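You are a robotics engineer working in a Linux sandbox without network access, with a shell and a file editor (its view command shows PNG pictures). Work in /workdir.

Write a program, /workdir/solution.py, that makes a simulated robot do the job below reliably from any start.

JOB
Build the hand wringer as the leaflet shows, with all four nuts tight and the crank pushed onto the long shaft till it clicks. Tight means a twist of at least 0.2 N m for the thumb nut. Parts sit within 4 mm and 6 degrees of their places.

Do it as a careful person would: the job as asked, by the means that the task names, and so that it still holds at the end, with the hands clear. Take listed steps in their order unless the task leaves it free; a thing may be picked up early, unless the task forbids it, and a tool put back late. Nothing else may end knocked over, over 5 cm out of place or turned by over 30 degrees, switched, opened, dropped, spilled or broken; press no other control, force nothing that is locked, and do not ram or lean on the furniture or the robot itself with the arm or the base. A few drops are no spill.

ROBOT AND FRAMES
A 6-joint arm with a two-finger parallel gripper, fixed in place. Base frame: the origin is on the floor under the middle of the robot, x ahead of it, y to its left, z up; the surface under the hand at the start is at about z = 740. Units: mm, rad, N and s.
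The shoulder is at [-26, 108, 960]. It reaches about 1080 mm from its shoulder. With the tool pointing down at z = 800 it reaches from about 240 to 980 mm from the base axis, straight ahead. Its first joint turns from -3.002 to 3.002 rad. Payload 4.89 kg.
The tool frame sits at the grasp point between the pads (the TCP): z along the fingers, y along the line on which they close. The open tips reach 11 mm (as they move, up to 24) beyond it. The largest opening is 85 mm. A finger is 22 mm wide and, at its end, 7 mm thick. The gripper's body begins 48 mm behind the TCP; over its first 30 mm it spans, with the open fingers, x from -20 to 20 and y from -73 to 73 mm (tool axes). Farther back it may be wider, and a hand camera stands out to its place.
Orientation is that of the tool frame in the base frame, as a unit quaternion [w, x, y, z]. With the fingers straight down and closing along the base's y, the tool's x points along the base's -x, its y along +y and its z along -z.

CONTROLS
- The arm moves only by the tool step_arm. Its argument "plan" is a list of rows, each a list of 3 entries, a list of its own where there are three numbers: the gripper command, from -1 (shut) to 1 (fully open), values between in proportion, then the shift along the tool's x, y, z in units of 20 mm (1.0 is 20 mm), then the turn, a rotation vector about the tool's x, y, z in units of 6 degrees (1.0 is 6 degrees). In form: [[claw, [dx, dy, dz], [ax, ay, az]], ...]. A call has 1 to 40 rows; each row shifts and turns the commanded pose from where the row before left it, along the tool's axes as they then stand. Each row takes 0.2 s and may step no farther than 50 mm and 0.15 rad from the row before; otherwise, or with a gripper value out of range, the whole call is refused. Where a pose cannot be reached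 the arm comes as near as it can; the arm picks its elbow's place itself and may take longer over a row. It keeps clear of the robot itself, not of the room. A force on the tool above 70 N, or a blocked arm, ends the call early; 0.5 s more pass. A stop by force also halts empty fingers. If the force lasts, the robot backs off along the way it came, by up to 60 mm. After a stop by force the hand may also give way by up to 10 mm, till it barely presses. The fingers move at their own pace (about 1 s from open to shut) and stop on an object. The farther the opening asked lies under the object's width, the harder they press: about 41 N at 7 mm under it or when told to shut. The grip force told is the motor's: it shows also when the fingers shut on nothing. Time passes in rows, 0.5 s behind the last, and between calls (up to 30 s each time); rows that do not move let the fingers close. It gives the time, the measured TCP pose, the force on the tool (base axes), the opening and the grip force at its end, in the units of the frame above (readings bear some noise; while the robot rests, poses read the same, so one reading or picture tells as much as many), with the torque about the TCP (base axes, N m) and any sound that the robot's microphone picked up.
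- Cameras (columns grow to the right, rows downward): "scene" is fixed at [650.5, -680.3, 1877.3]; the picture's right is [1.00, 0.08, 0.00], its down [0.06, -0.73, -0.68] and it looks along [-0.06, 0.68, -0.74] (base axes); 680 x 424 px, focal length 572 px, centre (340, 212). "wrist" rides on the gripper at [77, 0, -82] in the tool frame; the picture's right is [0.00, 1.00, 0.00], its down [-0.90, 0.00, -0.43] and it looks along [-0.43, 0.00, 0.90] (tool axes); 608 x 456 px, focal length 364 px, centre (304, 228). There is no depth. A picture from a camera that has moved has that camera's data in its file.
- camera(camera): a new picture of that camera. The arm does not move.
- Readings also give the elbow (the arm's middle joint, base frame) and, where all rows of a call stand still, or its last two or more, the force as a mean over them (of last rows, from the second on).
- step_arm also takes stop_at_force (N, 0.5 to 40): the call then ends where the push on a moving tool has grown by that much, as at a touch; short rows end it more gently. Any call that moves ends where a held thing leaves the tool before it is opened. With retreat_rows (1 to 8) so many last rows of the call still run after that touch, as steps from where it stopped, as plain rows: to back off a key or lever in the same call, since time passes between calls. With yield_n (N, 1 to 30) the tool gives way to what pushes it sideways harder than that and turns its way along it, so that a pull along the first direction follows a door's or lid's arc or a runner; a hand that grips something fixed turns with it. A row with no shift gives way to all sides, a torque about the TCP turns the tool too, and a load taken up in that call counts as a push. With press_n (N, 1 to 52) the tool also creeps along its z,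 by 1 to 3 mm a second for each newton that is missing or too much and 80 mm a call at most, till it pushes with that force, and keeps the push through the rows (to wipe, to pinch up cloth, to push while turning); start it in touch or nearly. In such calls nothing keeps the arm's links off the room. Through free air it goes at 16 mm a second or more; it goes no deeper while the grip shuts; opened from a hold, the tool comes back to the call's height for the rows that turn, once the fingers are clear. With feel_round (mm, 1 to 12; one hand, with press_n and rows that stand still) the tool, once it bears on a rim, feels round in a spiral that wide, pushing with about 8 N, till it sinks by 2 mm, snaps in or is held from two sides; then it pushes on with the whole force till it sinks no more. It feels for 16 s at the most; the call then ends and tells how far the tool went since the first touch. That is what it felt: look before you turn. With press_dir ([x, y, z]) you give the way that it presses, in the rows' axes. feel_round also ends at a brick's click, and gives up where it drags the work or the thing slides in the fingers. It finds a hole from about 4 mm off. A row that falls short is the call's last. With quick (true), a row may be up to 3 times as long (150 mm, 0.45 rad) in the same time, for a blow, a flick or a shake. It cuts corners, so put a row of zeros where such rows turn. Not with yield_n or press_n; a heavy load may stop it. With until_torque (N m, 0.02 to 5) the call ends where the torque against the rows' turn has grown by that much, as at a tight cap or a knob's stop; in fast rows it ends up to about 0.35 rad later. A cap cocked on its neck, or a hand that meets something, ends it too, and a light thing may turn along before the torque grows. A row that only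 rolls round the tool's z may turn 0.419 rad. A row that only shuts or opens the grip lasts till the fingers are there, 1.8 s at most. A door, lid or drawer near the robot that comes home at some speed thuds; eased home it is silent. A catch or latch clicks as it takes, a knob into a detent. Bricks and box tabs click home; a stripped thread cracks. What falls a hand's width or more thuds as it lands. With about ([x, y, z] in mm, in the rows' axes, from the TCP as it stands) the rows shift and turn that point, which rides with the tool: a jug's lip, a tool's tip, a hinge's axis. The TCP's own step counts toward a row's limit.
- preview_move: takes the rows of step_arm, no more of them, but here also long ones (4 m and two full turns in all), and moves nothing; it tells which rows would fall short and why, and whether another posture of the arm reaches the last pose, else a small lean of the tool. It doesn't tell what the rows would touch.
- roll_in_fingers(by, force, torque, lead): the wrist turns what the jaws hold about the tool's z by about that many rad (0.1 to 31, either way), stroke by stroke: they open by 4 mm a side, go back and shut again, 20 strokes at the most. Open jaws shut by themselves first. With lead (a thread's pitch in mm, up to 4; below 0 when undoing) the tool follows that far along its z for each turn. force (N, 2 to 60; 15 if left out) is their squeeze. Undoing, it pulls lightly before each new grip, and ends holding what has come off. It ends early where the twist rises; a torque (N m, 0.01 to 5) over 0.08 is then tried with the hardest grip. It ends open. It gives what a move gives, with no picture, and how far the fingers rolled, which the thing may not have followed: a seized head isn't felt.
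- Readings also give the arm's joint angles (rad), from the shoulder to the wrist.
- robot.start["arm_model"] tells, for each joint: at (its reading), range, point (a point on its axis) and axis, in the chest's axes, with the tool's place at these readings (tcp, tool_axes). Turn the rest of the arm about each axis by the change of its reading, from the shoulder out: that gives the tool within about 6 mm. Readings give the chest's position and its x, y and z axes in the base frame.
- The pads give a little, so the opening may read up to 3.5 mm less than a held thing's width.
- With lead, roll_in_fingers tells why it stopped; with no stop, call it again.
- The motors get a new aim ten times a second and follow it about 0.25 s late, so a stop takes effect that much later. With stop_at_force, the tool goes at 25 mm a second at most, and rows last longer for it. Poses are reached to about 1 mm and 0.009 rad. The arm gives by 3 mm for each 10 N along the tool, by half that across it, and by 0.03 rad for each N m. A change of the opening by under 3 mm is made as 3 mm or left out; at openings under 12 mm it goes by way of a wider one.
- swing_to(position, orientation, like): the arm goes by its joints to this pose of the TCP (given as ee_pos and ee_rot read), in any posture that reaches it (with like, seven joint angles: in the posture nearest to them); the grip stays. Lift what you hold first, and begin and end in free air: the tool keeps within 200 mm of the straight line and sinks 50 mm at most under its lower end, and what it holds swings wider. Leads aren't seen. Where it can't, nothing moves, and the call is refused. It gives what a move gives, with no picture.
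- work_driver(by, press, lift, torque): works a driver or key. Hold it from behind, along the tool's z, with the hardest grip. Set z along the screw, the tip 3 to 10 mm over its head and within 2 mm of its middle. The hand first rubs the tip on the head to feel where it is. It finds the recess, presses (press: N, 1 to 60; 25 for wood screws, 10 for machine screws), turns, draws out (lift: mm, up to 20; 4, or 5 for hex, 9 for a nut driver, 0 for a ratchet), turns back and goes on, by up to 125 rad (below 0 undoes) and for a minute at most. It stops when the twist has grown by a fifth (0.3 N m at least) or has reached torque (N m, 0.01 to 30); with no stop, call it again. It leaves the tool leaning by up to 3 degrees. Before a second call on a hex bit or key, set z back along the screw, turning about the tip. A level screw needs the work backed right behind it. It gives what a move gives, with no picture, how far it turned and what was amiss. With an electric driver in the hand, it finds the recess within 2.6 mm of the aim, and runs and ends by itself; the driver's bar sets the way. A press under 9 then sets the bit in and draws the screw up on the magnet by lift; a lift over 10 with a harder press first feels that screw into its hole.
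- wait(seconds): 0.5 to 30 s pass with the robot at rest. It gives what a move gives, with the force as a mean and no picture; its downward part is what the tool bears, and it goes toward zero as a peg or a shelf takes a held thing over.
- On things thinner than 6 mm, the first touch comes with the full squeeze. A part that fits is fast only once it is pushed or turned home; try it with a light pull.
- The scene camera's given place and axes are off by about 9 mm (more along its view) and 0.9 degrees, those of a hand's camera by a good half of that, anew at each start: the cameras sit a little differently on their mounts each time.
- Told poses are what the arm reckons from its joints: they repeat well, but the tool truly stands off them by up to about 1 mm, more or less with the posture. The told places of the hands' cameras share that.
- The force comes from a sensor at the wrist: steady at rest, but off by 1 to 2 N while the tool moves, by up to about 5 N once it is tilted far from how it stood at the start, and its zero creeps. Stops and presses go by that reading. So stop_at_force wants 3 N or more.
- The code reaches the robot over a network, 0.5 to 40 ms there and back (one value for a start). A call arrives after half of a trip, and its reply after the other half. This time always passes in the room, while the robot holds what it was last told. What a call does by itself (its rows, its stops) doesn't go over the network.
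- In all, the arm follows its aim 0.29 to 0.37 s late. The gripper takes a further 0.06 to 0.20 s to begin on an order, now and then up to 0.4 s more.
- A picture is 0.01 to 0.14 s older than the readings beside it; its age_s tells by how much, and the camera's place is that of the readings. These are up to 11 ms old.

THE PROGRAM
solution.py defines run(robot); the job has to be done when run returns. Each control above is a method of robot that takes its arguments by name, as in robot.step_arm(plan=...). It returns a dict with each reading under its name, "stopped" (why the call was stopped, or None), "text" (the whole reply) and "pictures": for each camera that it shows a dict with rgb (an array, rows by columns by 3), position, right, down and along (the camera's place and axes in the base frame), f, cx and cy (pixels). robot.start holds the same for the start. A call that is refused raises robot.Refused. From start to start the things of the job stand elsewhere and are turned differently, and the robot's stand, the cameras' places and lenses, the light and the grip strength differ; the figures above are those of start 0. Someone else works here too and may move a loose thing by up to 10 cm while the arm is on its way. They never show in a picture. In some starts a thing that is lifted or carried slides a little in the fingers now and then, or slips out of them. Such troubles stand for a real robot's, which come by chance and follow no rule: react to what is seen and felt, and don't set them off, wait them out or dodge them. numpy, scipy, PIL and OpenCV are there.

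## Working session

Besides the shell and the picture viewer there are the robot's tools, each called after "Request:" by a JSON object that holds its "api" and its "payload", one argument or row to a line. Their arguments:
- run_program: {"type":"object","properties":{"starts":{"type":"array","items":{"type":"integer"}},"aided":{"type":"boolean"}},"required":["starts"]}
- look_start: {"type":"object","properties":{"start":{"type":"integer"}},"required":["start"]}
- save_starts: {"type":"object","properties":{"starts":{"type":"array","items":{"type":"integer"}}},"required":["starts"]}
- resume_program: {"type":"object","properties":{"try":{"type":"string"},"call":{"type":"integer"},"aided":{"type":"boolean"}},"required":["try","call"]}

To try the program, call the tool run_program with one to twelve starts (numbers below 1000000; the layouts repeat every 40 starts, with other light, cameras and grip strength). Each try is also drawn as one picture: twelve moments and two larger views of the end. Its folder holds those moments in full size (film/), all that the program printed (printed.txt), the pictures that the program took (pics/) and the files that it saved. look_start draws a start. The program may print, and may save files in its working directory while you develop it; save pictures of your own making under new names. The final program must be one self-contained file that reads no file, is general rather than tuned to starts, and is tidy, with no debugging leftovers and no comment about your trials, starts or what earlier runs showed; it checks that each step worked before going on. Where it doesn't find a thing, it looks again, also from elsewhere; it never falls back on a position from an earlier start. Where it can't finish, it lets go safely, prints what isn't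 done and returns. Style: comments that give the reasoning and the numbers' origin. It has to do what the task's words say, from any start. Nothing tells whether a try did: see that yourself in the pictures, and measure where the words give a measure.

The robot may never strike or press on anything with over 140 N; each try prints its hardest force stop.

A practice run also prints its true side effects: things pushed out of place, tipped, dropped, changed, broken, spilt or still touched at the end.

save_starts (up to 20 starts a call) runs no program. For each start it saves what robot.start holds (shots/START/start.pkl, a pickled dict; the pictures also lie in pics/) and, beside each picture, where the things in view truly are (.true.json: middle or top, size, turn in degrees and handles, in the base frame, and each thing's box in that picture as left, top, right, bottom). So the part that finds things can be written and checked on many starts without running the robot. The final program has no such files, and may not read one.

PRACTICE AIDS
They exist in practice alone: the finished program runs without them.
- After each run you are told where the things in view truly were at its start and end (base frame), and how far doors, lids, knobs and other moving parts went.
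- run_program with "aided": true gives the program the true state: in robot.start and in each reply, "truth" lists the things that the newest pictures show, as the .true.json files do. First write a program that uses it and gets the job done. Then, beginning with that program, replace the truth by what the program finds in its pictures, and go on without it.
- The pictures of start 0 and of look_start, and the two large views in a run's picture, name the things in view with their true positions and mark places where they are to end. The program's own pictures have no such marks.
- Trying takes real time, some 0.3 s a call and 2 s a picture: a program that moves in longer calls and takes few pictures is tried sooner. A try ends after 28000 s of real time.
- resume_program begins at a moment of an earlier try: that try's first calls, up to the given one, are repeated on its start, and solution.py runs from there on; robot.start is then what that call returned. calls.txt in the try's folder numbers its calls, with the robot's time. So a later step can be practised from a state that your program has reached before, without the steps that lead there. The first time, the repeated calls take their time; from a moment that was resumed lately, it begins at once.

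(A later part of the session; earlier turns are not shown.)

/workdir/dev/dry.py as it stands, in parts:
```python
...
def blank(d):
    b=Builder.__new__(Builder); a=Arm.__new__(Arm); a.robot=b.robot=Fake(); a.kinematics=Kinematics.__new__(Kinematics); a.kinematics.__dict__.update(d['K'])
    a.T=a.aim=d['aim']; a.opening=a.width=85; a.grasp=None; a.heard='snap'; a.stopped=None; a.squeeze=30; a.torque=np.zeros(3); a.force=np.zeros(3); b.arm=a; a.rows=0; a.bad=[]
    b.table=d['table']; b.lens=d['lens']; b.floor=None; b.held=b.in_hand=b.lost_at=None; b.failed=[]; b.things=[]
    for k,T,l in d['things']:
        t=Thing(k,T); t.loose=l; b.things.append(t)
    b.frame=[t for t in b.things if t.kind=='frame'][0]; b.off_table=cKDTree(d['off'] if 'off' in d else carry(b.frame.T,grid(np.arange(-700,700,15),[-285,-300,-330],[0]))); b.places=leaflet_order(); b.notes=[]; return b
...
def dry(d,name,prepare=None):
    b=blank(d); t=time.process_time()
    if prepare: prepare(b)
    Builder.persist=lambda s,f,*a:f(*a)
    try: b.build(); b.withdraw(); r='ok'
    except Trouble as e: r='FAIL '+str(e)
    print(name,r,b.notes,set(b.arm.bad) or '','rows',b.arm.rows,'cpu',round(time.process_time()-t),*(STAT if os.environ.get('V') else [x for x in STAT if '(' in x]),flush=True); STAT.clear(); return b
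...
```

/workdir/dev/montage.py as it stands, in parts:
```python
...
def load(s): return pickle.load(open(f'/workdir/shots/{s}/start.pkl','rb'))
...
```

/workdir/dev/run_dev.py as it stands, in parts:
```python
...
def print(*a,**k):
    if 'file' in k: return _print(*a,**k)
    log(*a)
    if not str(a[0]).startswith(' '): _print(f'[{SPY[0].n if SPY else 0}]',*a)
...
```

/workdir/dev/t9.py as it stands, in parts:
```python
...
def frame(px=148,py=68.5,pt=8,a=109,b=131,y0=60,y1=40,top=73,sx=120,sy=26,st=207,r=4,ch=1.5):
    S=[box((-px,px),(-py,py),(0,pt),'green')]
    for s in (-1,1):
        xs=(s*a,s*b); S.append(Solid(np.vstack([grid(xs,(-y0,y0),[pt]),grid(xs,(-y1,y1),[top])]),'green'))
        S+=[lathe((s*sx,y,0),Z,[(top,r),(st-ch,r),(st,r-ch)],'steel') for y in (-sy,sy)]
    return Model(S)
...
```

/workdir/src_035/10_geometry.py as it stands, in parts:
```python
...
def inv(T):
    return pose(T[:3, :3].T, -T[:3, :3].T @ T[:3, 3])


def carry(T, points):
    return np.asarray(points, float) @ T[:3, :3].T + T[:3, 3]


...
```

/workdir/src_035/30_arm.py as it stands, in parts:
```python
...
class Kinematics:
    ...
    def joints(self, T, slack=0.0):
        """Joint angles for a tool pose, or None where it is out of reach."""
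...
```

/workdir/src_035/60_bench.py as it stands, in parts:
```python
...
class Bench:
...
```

Request:
{"api": "run_program", "payload": {
  "starts": [140,141,142,143,144,145,146,147]
}}

```text
start 140: the program ran to its end; ended at 2256 s after 829 calls; force stops 0; side effects: none; picture: runs/035_start140/film.png
truly, at the start (base frame, mm): lower bearing block middle [371.0, 560.0, 749.0], turned -156.0 degrees; middle bearing block middle [443.0, 512.0, 762.0], turned 115.0 degrees; upper bearing block middle [542.0, 484.0, 754.0], turned -133.0 degrees; rubber buffer middle [795.0, 293.0, 750.0], turned -150.0 degrees; lower bearing block middle [439.0, 624.0, 749.0], turned -42.0 degrees; middle bearing block middle [632.0, 479.0, 762.0], turned -138.0 degrees; upper bearing block middle [638.0, 302.0, 754.0], turned -151.0 degrees; rubber buffer middle [796.0, 508.0, 750.0], turned 86.0 degrees; drive roller middle [336.0, 792.0, 768.0], turned -46.0 degrees; pressure roller middle [290.0, 860.0, 768.0], turned -46.0 degrees; top bar middle [492.0, 784.0, 746.0], turned 40.0 degrees; drip pan middle [785.0, 694.0, 753.0], turned -31.0 degrees; thumb nut middle [598.0, 425.0, 748.0], turned 175.0 degrees; thumb nut middle [842.0, 461.0, 748.0], turned -33.0 degrees; thumb nut middle [749.0, 314.0, 748.0], turned -77.0 degrees; thumb nut middle [649.0, 363.0, 748.0], turned 43.0 degrees
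truly, at the end (base frame, mm): lower bearing block middle [711.0, 541.0, 824.0], turned 134.0 degrees; middle bearing block middle [540.0, 711.0, 855.0], turned 135.0 degrees; upper bearing block middle [540.0, 711.0, 892.0], turned -45.0 degrees; rubber buffer middle [711.0, 541.0, 904.0], turned -119.0 degrees; lower bearing block middle [541.0, 711.0, 824.0], turned -45.0 degrees; middle bearing block middle [710.0, 542.0, 855.0], turned -45.0 degrees; upper bearing block middle [711.0, 542.0, 891.0], turned -45.0 degrees; rubber buffer middle [541.0, 712.0, 905.0], turned 108.0 degrees; drive roller middle [635.0, 618.0, 832.0], turned -135.0 degrees; pressure roller middle [626.0, 625.0, 876.0], turned -135.0 degrees; top bar middle [626.0, 627.0, 921.0], turned -45.0 degrees; drip pan middle [625.0, 626.0, 761.0], turned -45.0 degrees; thumb nut middle [559.0, 729.0, 935.0], turned -72.0 degrees; thumb nut middle [523.0, 692.0, 935.0], turned -33.0 degrees; thumb nut middle [692.0, 523.0, 934.0], turned -144.0 degrees; thumb nut middle [729.0, 559.0, 934.0], turned -20.0 degrees
[208] Trying again, since the part has left the fingers.
[215] looked for ['upper block'] pics 34 36 found [('upper block', [135.0, -87.0, 7.0], 13)] missing []
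[828] crank [-0.3  0.8 -0.2] -0.8 0.79
[829] The wringer is built.
calls 829 pics 65 cpu 51

start 141: the program ran to its end; ended at 2418 s after 914 calls; force stops 0; side effects: none; picture: runs/035_start141/film.png
truly, at the start (base frame, mm): lower bearing block middle [456.0, 347.0, 749.0], turned 23.0 degrees; middle bearing block middle [517.0, 284.0, 762.0], turned -21.0 degrees; upper bearing block middle [659.0, 145.0, 754.0], turned -129.0 degrees; rubber buffer middle [762.0, 62.0, 750.0], turned -131.0 degrees; lower bearing block middle [829.0, 301.0, 749.0], turned -33.0 degrees; middle bearing block middle [682.0, 310.0, 762.0], turned -139.0 degrees; upper bearing block middle [589.0, 258.0, 754.0], turned -78.0 degrees; rubber buffer middle [885.0, 489.0, 750.0], turned -118.0 degrees; drive roller middle [402.0, 571.0, 768.0], turned -43.0 degrees; pressure roller middle [351.0, 637.0, 768.0], turned -43.0 degrees; top bar middle [478.0, 509.0, 746.0], turned 44.0 degrees; drip pan middle [1025.0, 222.0, 753.0], turned 7.0 degrees; thumb nut middle [664.0, 210.0, 748.0], turned -174.0 degrees; thumb nut middle [908.0, 421.0, 748.0], turned -166.0 degrees; thumb nut middle [859.0, 243.0, 748.0], turned 103.0 degrees; thumb nut middle [963.0, -7.0, 748.0], turned -26.0 degrees
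truly, at the end (base frame, mm): lower bearing block middle [612.0, 499.0, 824.0], turned -45.0 degrees; middle bearing block middle [611.0, 499.0, 855.0], turned -45.0 degrees; upper bearing block middle [781.0, 329.0, 891.0], turned -45.0 degrees; lower bearing block middle [782.0, 329.0, 824.0], turned -45.0 degrees; middle bearing block middle [781.0, 330.0, 855.0], turned -45.0 degrees; upper bearing block middle [611.0, 499.0, 892.0], turned -45.0 degrees; rubber buffer middle [781.0, 329.0, 904.0], turned -120.0 degrees; drive roller middle [706.0, 406.0, 832.0], turned -135.0 degrees; pressure roller middle [695.0, 416.0, 876.0], turned -135.0 degrees; top bar middle [696.0, 415.0, 921.0], turned -45.0 degrees; drip pan middle [696.0, 414.0, 761.0], turned -45.0 degrees; thumb nut middle [800.0, 347.0, 934.0], turned -146.0 degrees; thumb nut middle [593.0, 480.0, 935.0], turned 134.0 degrees; thumb nut middle [763.0, 310.0, 934.0], turned 23.0 degrees; thumb nut middle [630.0, 517.0, 935.0], turned -16.0 degrees; wringer crank middle [828.0, 283.0, 799.0], turned -137.0 degrees
[25] set down buffer [ 225. -100.]
[74] Trying again, since the fingers did not get hold of the lower block.
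[80] looked for ['lower block'] pics 16 18 found [('lower block', [-140.0, -161.0, 0.0], 0)] missing []
[110] set down lower block [-125. -150.]
[190] Trying again, since the middle block has shifted too far in the fingers.
[190] set down middle block [-100. -150.]
[447] Trying again, since the part has left the fingers.
[454] looked for ['nut'] pics 66 68 found [('nut', [190.0, -91.0, 0.0], 0)] missing []
[456] take failed nut
[463] set down nut [ 192. -125.]
[477] set down nut [ 200. -125.]
[913] crank [ 0.5  0.8 -0.3] -1.0 0.78
[914] The wringer is built.
calls 914 pics 82 cpu 71

start 142: the program ran to its end; ended at 2192 s after 815 calls; force stops 0; side effects: none; picture: runs/035_start142/film.png
truly, at the start (base frame, mm): lower bearing block middle [637.0, 156.0, 749.0], turned -110.0 degrees; middle bearing block middle [520.0, 375.0, 762.0], turned -40.0 degrees; upper bearing block middle [551.0, 248.0, 754.0], turned 142.0 degrees; rubber buffer middle [694.0, 258.0, 750.0], turned 139.0 degrees; lower bearing block middle [470.0, 329.0, 749.0], turned -135.0 degrees; middle bearing block middle [694.0, 547.0, 762.0], turned 26.0 degrees; upper bearing block middle [851.0, 243.0, 754.0], turned -59.0 degrees; rubber buffer middle [587.0, 351.0, 750.0], turned 38.0 degrees; drive roller middle [441.0, 629.0, 768.0], turned -44.0 degrees; pressure roller middle [393.0, 696.0, 768.0], turned -44.0 degrees; top bar middle [510.0, 530.0, 746.0], turned 56.0 degrees; drip pan middle [980.0, 409.0, 753.0], turned 83.0 degrees; thumb nut middle [741.0, 211.0, 748.0], turned 70.0 degrees; thumb nut middle [636.0, 245.0, 748.0], turned 179.0 degrees; thumb nut middle [712.0, 133.0, 748.0], turned -117.0 degrees; thumb nut middle [1026.0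, -22.0, 748.0], turned 73.0 degrees
truly, at the end (base frame, mm): lower bearing block middle [612.0, 499.0, 824.0], turned -45.0 degrees; middle bearing block middle [611.0, 498.0, 855.0], turned -45.0 degrees; upper bearing block middle [781.0, 329.0, 891.0], turned 135.0 degrees; rubber buffer middle [781.0, 328.0, 904.0], turned 170.0 degrees; lower bearing block middle [782.0, 329.0, 824.0], turned -45.0 degrees; middle bearing block middle [781.0, 329.0, 855.0], turned -45.0 degrees; upper bearing block middle [611.0, 498.0, 892.0], turned 135.0 degrees; rubber buffer middle [612.0, 497.0, 905.0], turned 65.0 degrees; drive roller middle [705.0, 406.0, 832.0], turned -135.0 degrees; pressure roller middle [696.0, 414.0, 876.0], turned -135.0 degrees; top bar middle [697.0, 414.0, 921.0], turned -45.0 degrees; drip pan middle [696.0, 414.0, 761.0], turned -45.0 degrees; thumb nut middle [800.0, 347.0, 934.0], turned -6.0 degrees; thumb nut middle [763.0, 310.0, 934.0], turned 84.0 degrees; thumb nut middle [630.0, 517.0, 935.0], turned -95.0 degrees; thumb nut middle [593.0, 480.0, 935.0], turned 101.0 degrees
[155] set down middle block [-100. -125.]
[814] crank [ 0.1  1.2 -0.5] -1.0 0.74
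[815] The wringer is built.
calls 815 pics 63 cpu 52

start 143: the program ran to its end; ended at 2084 s after 787 calls; force stops 0; side effects: none; picture: runs/035_start143/film.png
truly, at the start (base frame, mm): lower bearing block middle [388.0, 418.0, 749.0], turned -49.0 degrees; middle bearing block middle [609.0, 190.0, 762.0], turned -145.0 degrees; upper bearing block middle [841.0, 428.0, 754.0], turned -72.0 degrees; rubber buffer middle [809.0, 361.0, 750.0], turned -46.0 degrees; lower bearing block middle [496.0, 245.0, 749.0], turned -138.0 degrees; middle bearing block middle [478.0, 329.0, 762.0], turned 32.0 degrees; upper bearing block middle [776.0, 295.0, 754.0], turned -88.0 degrees; rubber buffer middle [559.0, 261.0, 750.0], turned -154.0 degrees; drive roller middle [356.0, 686.0, 768.0], turned -46.0 degrees; pressure roller middle [309.0, 754.0, 768.0], turned -46.0 degrees; top bar middle [391.0, 567.0, 746.0], turned 47.0 degrees; drip pan middle [969.0, 339.0, 753.0], turned -46.0 degrees; thumb nut middle [628.0, 273.0, 748.0], turned -151.0 degrees; thumb nut middle [528.0, 371.0, 748.0], turned -139.0 degrees; thumb nut middle [681.0, 98.0, 748.0], turned 88.0 degrees; thumb nut middle [863.0, 81.0, 748.0], turned 71.0 degrees
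truly, at the end (base frame, mm): lower bearing block middle [541.0, 570.0, 824.0], turned -45.0 degrees; middle bearing block middle [541.0, 569.0, 855.0], turned -45.0 degrees; upper bearing block middle [710.0, 399.0, 891.0], turned -45.0 degrees; rubber buffer middle [711.0, 399.0, 904.0], turned -24.0 degrees; lower bearing block middle [710.0, 401.0, 824.0], turned -45.0 degrees; middle bearing block middle [711.0, 399.0, 855.0], turned 135.0 degrees; upper bearing block middle [541.0, 570.0, 892.0], turned -44.0 degrees; drive roller middle [635.0, 476.0, 832.0], turned -135.0 degrees; pressure roller middle [627.0, 484.0, 876.0], turned -135.0 degrees; top bar middle [626.0, 485.0, 921.0], turned -45.0 degrees; drip pan middle [625.0, 485.0, 761.0], turned -44.0 degrees; thumb nut middle [523.0, 551.0, 935.0], turned -141.0 degrees; thumb nut middle [692.0, 381.0, 934.0], turned 142.0 degrees; thumb nut middle [729.0, 418.0, 934.0], turned 18.0 degrees; wringer crank middle [756.0, 353.0, 799.0], turned -136.0 degrees
[118] Trying again, since the part has left the fingers.
[125] looked for ['middle block'] pics 22 24 found [('middle block', [-221.0, -35.0, 13.0], 0)] missing []
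[786] crank [ 0.4 -0.  -0.4] -2.4 0.81
[787] The wringer is built.
calls 787 pics 65 cpu 57

start 144: the program ran to its end; ended at 2060 s after 771 calls; force stops 0; side effects: none; picture: runs/035_start144/film.png
truly, at the start (base frame, mm): lower bearing block middle [567.0, -125.0, 749.0], turned 57.0 degrees; middle bearing block middle [783.0, -294.0, 762.0], turned 114.0 degrees; upper bearing block middle [429.0, -301.0, 754.0], turned 66.0 degrees; rubber buffer middle [369.0, -346.0, 750.0], turned -58.0 degrees; lower bearing block middle [590.0, -41.0, 749.0], turned -147.0 degrees; middle bearing block middle [412.0, -175.0, 762.0], turned -49.0 degrees; upper bearing block middle [515.0, -203.0, 754.0], turned 107.0 degrees; rubber buffer middle [712.0, -375.0, 750.0], turned 138.0 degrees; drive roller middle [843.0, 33.0, 768.0], turned -132.0 degrees; pressure roller middle [907.0, 85.0, 768.0], turned -132.0 degrees; top bar middle [737.0, -12.0, 746.0], turned -43.0 degrees; drip pan middle [628.0, -583.0, 753.0], turned 132.0 degrees; thumb nut middle [671.0, -482.0, 748.0], turned 118.0 degrees; thumb nut middle [311.0, -263.0, 748.0], turned 4.0 degrees; thumb nut middle [501.0, -416.0, 748.0], turned -167.0 degrees; thumb nut middle [249.0, -564.0, 748.0], turned -50.0 degrees
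truly, at the end (base frame, mm): lower bearing block middle [746.0, -152.0, 824.0], turned 45.0 degrees; middle bearing block middle [746.0, -152.0, 855.0], turned 45.0 degrees; upper bearing block middle [746.0, -151.0, 891.0], turned 45.0 degrees; lower bearing block middle [576.0, -321.0, 824.0], turned -135.0 degrees; middle bearing block middle [577.0, -322.0, 855.0], turned -135.0 degrees; upper bearing block middle [575.0, -322.0, 892.0], turned 45.0 degrees; rubber buffer middle [575.0, -321.0, 905.0], turned 137.0 degrees; drive roller middle [653.0, -245.0, 832.0], turned -45.0 degrees; pressure roller middle [662.0, -235.0, 876.0], turned -45.0 degrees; top bar middle [661.0, -237.0, 921.0], turned 45.0 degrees; drip pan middle [661.0, -237.0, 761.0], turned -135.0 degrees; thumb nut middle [728.0, -134.0, 934.0], turned -60.0 degrees; thumb nut middle [595.0, -340.0, 935.0], turned 143.0 degrees; thumb nut middle [558.0, -303.0, 935.0], turned -45.0 degrees; thumb nut middle [764.0, -170.0, 934.0], turned 156.0 degrees; wringer crank middle [531.0, -368.0, 799.0], turned -46.0 degrees
[770] crank [-0.2  0.4 -0.1] 0.9 0.78
[771] The wringer is built.
calls 771 pics 60 cpu 43

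start 145: the program ran to its end; ended at 1963 s after 752 calls; force stops 0; side effects: none; picture: runs/035_start145/film.png
truly, at the start (base frame, mm): lower bearing block middle [839.0, 264.0, 749.0], turned -11.0 degrees; middle bearing block middle [670.0, 87.0, 762.0], turned 154.0 degrees; upper bearing block middle [891.0, 145.0, 754.0], turned 22.0 degrees; rubber buffer middle [664.0, -76.0, 750.0], turned -60.0 degrees; lower bearing block middle [681.0, -167.0, 749.0], turned -179.0 degrees; middle bearing block middle [763.0, -160.0, 762.0], turned 70.0 degrees; upper bearing block middle [564.0, 50.0, 754.0], turned -155.0 degrees; rubber buffer middle [892.0, 25.0, 750.0], turned -120.0 degrees; drive roller middle [723.0, 383.0, 768.0], turned -89.0 degrees; pressure roller middle [735.0, 465.0, 768.0], turned -89.0 degrees; top bar middle [646.0, 300.0, 746.0], turned 0.0 degrees; drip pan middle [1006.0, -229.0, 753.0], turned -72.0 degrees; thumb nut middle [605.0, -61.0, 748.0], turned 67.0 degrees; thumb nut middle [651.0, -10.0, 748.0], turned 108.0 degrees; thumb nut middle [562.0, -323.0, 748.0], turned -103.0 degrees; thumb nut middle [897.0, -239.0, 748.0], turned -45.0 degrees
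truly, at the end (base frame, mm): lower bearing block middle [785.0, -70.0, 824.0], turned 89.0 degrees; middle bearing block middle [785.0, 170.0, 855.0], turned 90.0 degrees; upper bearing block middle [784.0, -69.0, 891.0], turned 90.0 degrees; rubber buffer middle [785.0, 170.0, 905.0], turned -46.0 degrees; lower bearing block middle [786.0, 170.0, 824.0], turned -90.0 degrees; middle bearing block middle [785.0, -70.0, 855.0], turned 90.0 degrees; upper bearing block middle [786.0, 170.0, 892.0], turned -90.0 degrees; rubber buffer middle [784.0, -69.0, 904.0], turned -89.0 degrees; drive roller middle [786.0, 38.0, 832.0], turned 180.0 degrees; pressure roller middle [785.0, 50.0, 876.0], turned -180.0 degrees; top bar middle [785.0, 50.0, 921.0], turned -90.0 degrees; drip pan middle [785.0, 51.0, 761.0], turned -89.0 degrees; thumb nut middle [759.0, 170.0, 935.0], turned 56.0 degrees; thumb nut middle [811.0, -70.0, 934.0], turned 11.0 degrees; thumb nut middle [811.0, 170.0, 935.0], turned -97.0 degrees; thumb nut middle [759.0, -70.0, 934.0], turned -123.0 degrees
[154] set down middle block [250.   0.]
[751] crank [ 0.5  0.4 -0.2] -0.2 0.82
[752] The wringer is built.
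calls 752 pics 72 cpu 60

start 146: the program ran to its end; ended at 2220 s after 832 calls; force stops 0; side effects: none; picture: runs/035_start146/film.png
truly, at the start (base frame, mm): lower bearing block middle [443.0, 440.0, 749.0], turned -56.0 degrees; middle bearing block middle [545.0, 332.0, 762.0], turned -2.0 degrees; upper bearing block middle [671.0, 312.0, 754.0], turned 127.0 degrees; rubber buffer middle [896.0, 392.0, 750.0], turned -160.0 degrees; lower bearing block middle [536.0, 460.0, 749.0], turned -51.0 degrees; middle bearing block middle [394.0, 540.0, 762.0], turned -124.0 degrees; upper bearing block middle [593.0, 388.0, 754.0], turned -159.0 degrees; rubber buffer middle [839.0, 106.0, 750.0], turned -108.0 degrees; drive roller middle [415.0, 669.0, 768.0], turned -45.0 degrees; pressure roller middle [367.0, 736.0, 768.0], turned -45.0 degrees; top bar middle [537.0, 654.0, 746.0], turned 39.0 degrees; drip pan middle [1053.0, 373.0, 753.0], turned -8.0 degrees; thumb nut middle [730.0, 296.0, 748.0], turned -121.0 degrees; thumb nut middle [849.0, 489.0, 748.0], turned -69.0 degrees; thumb nut middle [792.0, 280.0, 748.0], turned 61.0 degrees; thumb nut middle [981.0, -9.0, 748.0], turned -170.0 degrees
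truly, at the end (base frame, mm): lower bearing block middle [612.0, 569.0, 824.0], turned -45.0 degrees; middle bearing block middle [611.0, 568.0, 855.0], turned -45.0 degrees; upper bearing block middle [612.0, 569.0, 892.0], turned 135.0 degrees; rubber buffer middle [780.0, 399.0, 904.0], turned -135.0 degrees; lower bearing block middle [782.0, 400.0, 824.0], turned -45.0 degrees; middle bearing block middle [781.0, 400.0, 855.0], turned -45.0 degrees; upper bearing block middle [781.0, 400.0, 891.0], turned 135.0 degrees; rubber buffer middle [611.0, 569.0, 905.0], turned -54.0 degrees; drive roller middle [706.0, 476.0, 832.0], turned -135.0 degrees; pressure roller middle [696.0, 485.0, 876.0], turned -135.0 degrees; top bar middle [697.0, 485.0, 921.0], turned -45.0 degrees; drip pan middle [696.0, 484.0, 761.0], turned 135.0 degrees; thumb nut middle [763.0, 381.0, 934.0], turned 158.0 degrees; thumb nut middle [593.0, 551.0, 935.0], turned -138.0 degrees; thumb nut middle [630.0, 588.0, 935.0], turned 75.0 degrees; thumb nut middle [800.0, 418.0, 934.0], turned 140.0 degrees
[20] take failed pan
[26] looked for ['pan'] pics 11 13 found [('pan', [330.0, 74.0, 0.0], 0)] missing []
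[106] not seated right lower block [-0.  -0.6 14.9] 3.8 0.84
[118] not seated right lower block [0.  0.4 5.1] 3.1 0.84
[130] not seated right lower block [0.1 0.3 4.8] 3.2 0.84
[831] crank [ 1.2  0.4 -0.3] -1.8 0.8
[832] Not done: the right lower block is not in its place.
calls 832 pics 74 cpu 58

start 147: the program ran to its end; ended at 2024 s after 781 calls; force stops 0; side effects: none; picture: runs/035_start147/film.png
truly, at the start (base frame, mm): lower bearing block middle [299.0, 492.0, 749.0], turned 31.0 degrees; middle bearing block middle [420.0, 478.0, 762.0], turned 57.0 degrees; upper bearing block middle [424.0, 593.0, 754.0], turned -47.0 degrees; rubber buffer middle [370.0, 431.0, 750.0], turned 96.0 degrees; lower bearing block middle [568.0, 243.0, 749.0], turned 176.0 degrees; middle bearing block middle [524.0, 388.0, 762.0], turned -130.0 degrees; upper bearing block middle [621.0, 295.0, 754.0], turned 35.0 degrees; rubber buffer middle [679.0, 611.0, 750.0], turned 40.0 degrees; drive roller middle [306.0, 702.0, 768.0], turned -39.0 degrees; pressure roller middle [251.0, 763.0, 768.0], turned -39.0 degrees; top bar middle [385.0, 647.0, 746.0], turned 45.0 degrees; drip pan middle [847.0, 438.0, 753.0], turned -17.0 degrees; thumb nut middle [686.0, 200.0, 748.0], turned 114.0 degrees; thumb nut middle [621.0, 170.0, 748.0], turned 166.0 degrees; thumb nut middle [704.0, 128.0, 748.0], turned -49.0 degrees; thumb nut middle [832.0, 195.0, 748.0], turned -1.0 degrees
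truly, at the end (base frame, mm): lower bearing block middle [506.0, 605.0, 824.0], turned -45.0 degrees; middle bearing block middle [676.0, 435.0, 855.0], turned 135.0 degrees; upper bearing block middle [505.0, 605.0, 892.0], turned -45.0 degrees; rubber buffer middle [505.0, 605.0, 905.0], turned 99.0 degrees; lower bearing block middle [675.0, 434.0, 824.0], turned 135.0 degrees; middle bearing block middle [505.0, 606.0, 855.0], turned -45.0 degrees; upper bearing block middle [675.0, 436.0, 891.0], turned 135.0 degrees; rubber buffer middle [674.0, 435.0, 904.0], turned 48.0 degrees; drive roller middle [599.0, 512.0, 832.0], turned -135.0 degrees; pressure roller middle [592.0, 520.0, 876.0], turned -135.0 degrees; top bar middle [591.0, 521.0, 921.0], turned -45.0 degrees; drip pan middle [590.0, 520.0, 761.0], turned -45.0 degrees; thumb nut middle [524.0, 623.0, 935.0], turned 121.0 degrees; thumb nut middle [657.0, 416.0, 934.0], turned 98.0 degrees; thumb nut middle [487.0, 586.0, 935.0], turned -38.0 degrees; thumb nut middle [694.0, 453.0, 934.0], turned -75.0 degrees
[113] not seated drive roller [-1.5  1.7  3.3] 1.0 0.72
[780] crank [-0.7  0.9 -0.5] 1.5 0.74
[781] The wringer is built.
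calls 781 pics 65 cpu 49
```

```bash
cd /workdir && sed -n '/===== right lower block/,/===== drive roller/p' runs/035_start146/log.txt | cut -c1-170 | sed -n '14,62p'
```

```text
#89 t202 step 8 {'stop_at_force': 25} [535.  461.1 803.5] F [ 1.8  0.  -0.1] M [0.01 0.26 0.01] w 20.2 30.0  err [0.  0.1 0. ] [-0.2 -0.1 -0.2]
#90 t210 step 34  [802.7 423.  992.7] F [ 0.9 -0.1  0.2] M [0.   0.13 0.02] w 20.2 30.2  err [-0.5 -0.1 -0.1] [-0.2  0.  -0.1]
#91 camera 21
      fit 21 ['lower block'] 0.83 d [-0.68  0.42  0.89] [ 0.01 -0.17 -0.18]
      fit 21 ['lower block'] 0.83 d [-0.9   0.4   1.14] [ 0.04 -0.37 -0.18]
   MEASURE lower block [-0.7  0.4  0.9] [ 0.  -0.2 -0.2] 0.87
      fit 21 ['stud tip'] 0.69 d [ 0.34 -0.16  0.  ] [0. 0. 0.]
#92 t214 step 18  [781.1 399.1 993.7] F [1.4 0.4 0.6] M [-0.08  0.19  0.04] w 20.2 30.2  err [ 0.2 -0.4  0.3] [-0.2 -0.1  0.1]
#93 t216 step 5 {'stop_at_force': 10} [780.9 399.  980.6] F [ 0.9 -0.4  0.6] M [0.09 0.1  0.05] w 20.2 30.3  err [ 0.1 -0.5  0.2] [-0.2 -0.1  0.1]
#94 t219 step 10 {'stop_at_force': 7} [780.8 399.5 973.8] F [ 0.8 -0.8  1.1] M [0.1  0.09 0.05] w 20.2 30.0  err [-0.  -0.1  0.3] [-0.1 -0.1  0.1]
#95 t220 step 5 {'stop_at_force': 10} [780.9 399.5 959.5] F [0.8 0.1 0.7] M [0.   0.09 0.04] w 20.2 30.1  err [ 0.  -0.1  0.1] [-0.1 -0.1  0.1]
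#96 t223 step 10 {'stop_at_force': 7} [781.1 399.5 952. ] F [ 1.  -0.1  0.4] M [0.02 0.15 0.04] w 20.2 30.4  err [ 0.2 -0.  -0.3] [-0.1 -0.1  0.1]
#97 t227 step 18 {'stop_at_force': 10} [781.1 399.6 872.1] F [ 0.7  0.  -0.3] M [-0.01  0.09  0.05] w 20.2 30.2  err [ 0.2  0.  -0.5] [-0.1 -0.1  0.1]
#98 t229 step 5 {'stop_at_force': 7} [781.  399.7 869. ] F [0.9 0.4 0.6] M [-0.08  0.1   0.03] w 20.2 30.2  err [ 0.1  0.1 -0.6] [-0.2 -0.1  0.1]
#99 t230 step 1  [781.  399.7 869.1] F [0.8 0.5 0.8] M [-0.1   0.11  0.05] w 30.2 0.0  err [ 0.1  0.1 -0.4] [-0.1 -0.1  0.1]
#100 t231 step 2  [781.  399.7 869. ] F [0.8 0.5 0.8] M [-0.07  0.09  0.04] w 30.2 0.1  err [ 0.1  0.1 -0.5] [-0.1 -0.1  0.1]
#101 t234 step 13  [780.5 399.5 999.1] F [ 0.7 -0.6  0.6] M [0.08 0.12 0.03] w 30.2 0.1  err [-0.3 -0.1  0.2] [-0.1 -0.1  0.1]
#102 camera 22
      fit 22 ['lower block'] 0.69 d [  1.58   0.1  -10.83] [-0.18 -0.56 -0.28]
#103 t237 step 12  [ 782.2  383.4 1010.6] F [ 1.  -0.1 -0.1] M [0.04 0.12 0.02] w 30.2 0.0  err [ 0.  -0.3  0.4] [ 0.1 -0.1  0. ]
#104 camera 23
#105 t242 step 20  [ 764.7  402.2 1010. ] F [ 1.2 -0.5  0.7] M [0.06 0.2  0.05] w 30.2 0.0  err [ 0.6 -0.1 -0.1] [-0.1  0.1 -0. ]
#106 camera 24
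   check right lower block [-0.  -0.6 14.9] [-3.4  1.5  0.2] 0.84 views 3
not seated right lower block [-0.  -0.6 14.9] 3.8 0.84
#107 t246 step 13  [780.9 398.9 993.6] F [ 1.1 -0.2  0.4] M [0.01 0.2  0.05] w 30.2 0.1  err [ 0.1 -0.1  0.2] [-0.   0.2 -0. ]
#108 t255 step 40 {'stop_at_force': 8} [781.  398.8 877.6] F [ 1.2 -0.1  0.6] M [0.02 0.19 0.04] w 30.2 0.0  #109 t257 step 4 {'stop_at_force': 8} [781.  398.9 871.2] F [
#110 t258 step 1  [781.  398.9 871.2] F [ 1.3 -0.3  0.2] M [0.04 0.21 0.03] w 11.2 0.0  err [ 0.1 -0.1  1.3] [-0.   0.2 -0. ]
#111 t259 step 3  [781.  398.9 871.2] F [ 1.3 -0.3  0.2] M [0.04 0.19 0.03] w 11.2 0.0  err [ 0.1 -0.   1.2] [-0.   0.2 -0. ]
#112 t260 step 1  [781.  398.9 871.2] F [ 1.4 -0.3  0.2] M [0.06 0.22 0.03] w 36.4 0.0  err [ 0.1 -0.   1.1] [-0.   0.2 -0. ]
#113 t267 step 27  [780.7 398.9 993.8] F [0.6 0.1 0.9] M [-0.02  0.07  0.02] w 36.4 0.2  err [-0.1 -0.1  0.4] [-0.   0.2 -0. ]
#114 camera 25
      fit 25 ['lower block'] 0.85 d [-0.14 -0.07 -5.25] [-0.06 -2.3   0.13]
#115 t270 step 12  [ 782.5  383.3 1010.7] F [ 1.4 -0.1  0.3] M [0.04 0.16 0.04] w 36.4 0.0  err [ 0.3 -0.5  0.5] [-0.1 -0.1  0.1]
#116 camera 26
#117 t274 step 20  [ 764.5  402.  1011.1] F [ 0.9 -0.5  0.8] M [0.04 0.11 0.04] w 36.4 0.1  err [ 0.4 -0.3  0.9] [-0.2 -0.  -0. ]
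#118 camera 27
   check right lower block [0.  0.4 5.1] [ 2.8 -1.4 -0.3] 0.84 views 3
not seated right lower block [0.  0.4 5.1] 3.1 0.84
#119 t279 step 13  [780.4 399.5 994.1] F [ 1.3 -0.3  0.6] M [0.06 0.17 0.02] w 30.2 0.0  err [-0.4 -0.4  0.6] [-0.1  0.  -0.1]
#120 t288 step 40 {'stop_at_force': 8} [780.9 400.  877.6] F [ 1.2 -0.3  1.2] M [0.04 0.18 0.06] w 30.2 0.0  #121 t289 step 4 {'stop_at_force': 8} [780.8 400.1 872. ] F [
#122 t290 step 1  [780.8 400.1 872. ] F [ 0.7 -0.3  0.6] M [0.05 0.13 0.04] w 11.2 0.0  err [-0.1  0.1  1.8] [-0.1  0.  -0.1]
#123 t292 step 3  [780.8 400.1 872.1] F [ 0.7 -0.4  0.6] M [0.05 0.12 0.04] w 11.2 0.0  err [-0.   0.1  1.7] [-0.1  0.  -0. ]
#124 t293 step 1  [780.8 400.1 872. ] F [ 0.7 -0.4  0.6] M [0.06 0.12 0.04] w 36.4 0.1  err [-0.   0.1  1.4] [-0.1  0.  -0. ]
#125 t299 step 27  [780.5 399.9 994.1] F [ 1.3 -0.2  0.1] M [0.03 0.24 0.02] w 36.4 0.0  err [-0.3 -0.1  0.6] [ 0.   0.1 -0.1]
#126 camera 28
      fit 28 ['lower block'] 0.84 d [ 0.1   0.2  -5.71] [ 0.03 -2.42  0.33]
#127 t302 step 12  [ 782.4  384.1 1011.5] F [ 1.1 -0.4  0.6] M [0.11 0.08 0.02] w 36.4 0.1  err [0.2 0.2 1.3] [0.1 0.  0. ]
#128 camera 29
```

```bash
cd /workdir/dev && export OMP_NUM_THREADS=1 OPENBLAS_NUM_THREADS=1 && cat > nolow.py <<'E'
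from dry import *
import dry as D
CASES=[]; _way=Bench.way_to
def way_to(self,T):
    n=len(STAT); r=_way(self,T)
    if len(STAT)>n and STAT[-1].startswith('NOLOW'):
        CASES.append(dict(K=self.arm.kinematics.__dict__,aim=self.arm.aim,B=T,table=self.table,off=self.off_table.data,lens=self.lens,things=[(t.kind,t.T,t.loose) for t in self.things],held=self.things.index(self.held),in_hand=self.in_hand,width=self.arm.width))
    return r
Bench.way_to=way_to
for f in sys.argv[2:]: dry(pickle.load(open(f,'rb')),f)
pickle.dump(CASES,open(sys.argv[1],'wb'))
E
(python nolow.py /tmp/n1.pkl ../runs/026_start101/state0.pkl ../layouts/t{0,4,6,10,14,16}.pkl > /tmp/a.txt & python nolow.py /tmp/n2.pkl ../layouts/t{3,5,9,11,12,13,15}.pkl > /tmp/b.txt; wait); python - <<'E'
from dry import *
C=pickle.load(open('/tmp/n1.pkl','rb'))+pickle.load(open('/tmp/n2.pkl','rb')); pickle.dump(C,open('nolow.pkl','wb'))
for d in C:
    b=blank(d); F=inv(b.frame.T); K=b.arm.kinematics
    qa,qb=K.joints(d['aim'],.2),K.joints(d['B'],.2)
    print(b.things[d['held']].kind,np.round((F@d['aim'])[:3,3]),np.round((F@d['B'])[:3,3]),'base',np.round(carry(F,K.base)[:2]),'leanA',round(np.degrees(np.arccos(-d['aim'][2,2]))),'leanB',round(np.degrees(np.arccos(-d['B'][2,2]))),'roll',round(np.degrees(qb[5]-qa[5])))
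E
```

```text
pan [339. 139.  68.] [ 17.  49. 116.] base [-157. -743.] leanA 24 leanB 24 roll 73
lower block [174.  15.  55.] [ 225. -100.   55.] base [-157. -743.] leanA 0 leanB 0 roll -8
nut [235.  -5.  63.] [-120.   61.  252.] base [-157. -743.] leanA 0 leanB 0 roll -12
nut [146. 152.  63.] [-120.   -1.  258.] base [-157. -743.] leanA 12 leanB 12 roll 39
buffer [ 253. -208.   63.] [-120.   30.  252.] base [-157. -693.] leanA 0 leanB 0 roll -20
nut [ 482. -176.   63.] [-120.   61.  252.] base [-157. -693.] leanA 0 leanB 0 roll -12
middle block [-181. -227.   81.] [120.  32. 270.] base [ 212. -643.] leanA 0 leanB 0 roll 58
nut [ 166. -207.   63.] [-138.   56.  252.] base [ 212. -643.] leanA 0 leanB 0 roll -16
nut [200. -32.  63.] [-137.    4.  252.] base [ 212. -643.] leanA 0 leanB 0 roll 30
top bar [-168.   82.   62.] [-65.   0. 252.] base [-347. -530.] leanA 6 leanB 6 roll -108
nut [ 135. -161.   63.] [-102.   56.  252.] base [-347. -530.] leanA 0 leanB 0 roll -4
nut [233.  20.  63.] [-102.    4.  252.] base [-347. -530.] leanA 0 leanB 0 roll -15
nut [112. 120.  63.] [-120.    4.  255.] base [  -3. -794.] leanA 6 leanB 6 roll -41
buffer [  87. -153.   63.] [-120.   30.  252.] base [  -2. -696.] leanA 0 leanB 0 roll -1
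middle block [-120.  103.   81.] [120.  32. 270.] base [-106. -792.] leanA 0 leanB 0 roll 29
middle block [156. 112.  81.] [-120.   32.  270.] base [-104. -745.] leanA 0 leanB 0 roll 12
middle block [-325.  100.   81.] [120.  32. 270.] base [-397. -479.] leanA 0 leanB 0 roll -30
upper block [ 164. -206.   70.] [-120.   32.  259.] base [-397. -479.] leanA 0 leanB 0 roll 7
nut [207.  65.  63.] [-120.    9.  252.] base [ -54. -743.] leanA 0 leanB 0 roll 2
middle block [ 134. -141.   81.] [-120.   32.  270.] base [-295. -579.] leanA 0 leanB 0 roll -27
buffer [ 135. -218.   63.] [-120.   30.  252.] base [-295. -579.] leanA 0 leanB 0 roll -22
nut [200. -60.  63.] [-102.   56.  252.] base [-295. -579.] leanA 0 leanB 0 roll 3
upper block [ 84. 193.  82.] [  24. -179.   82.] base [ -57. -742.] leanA 12 leanB 12 roll -5
```

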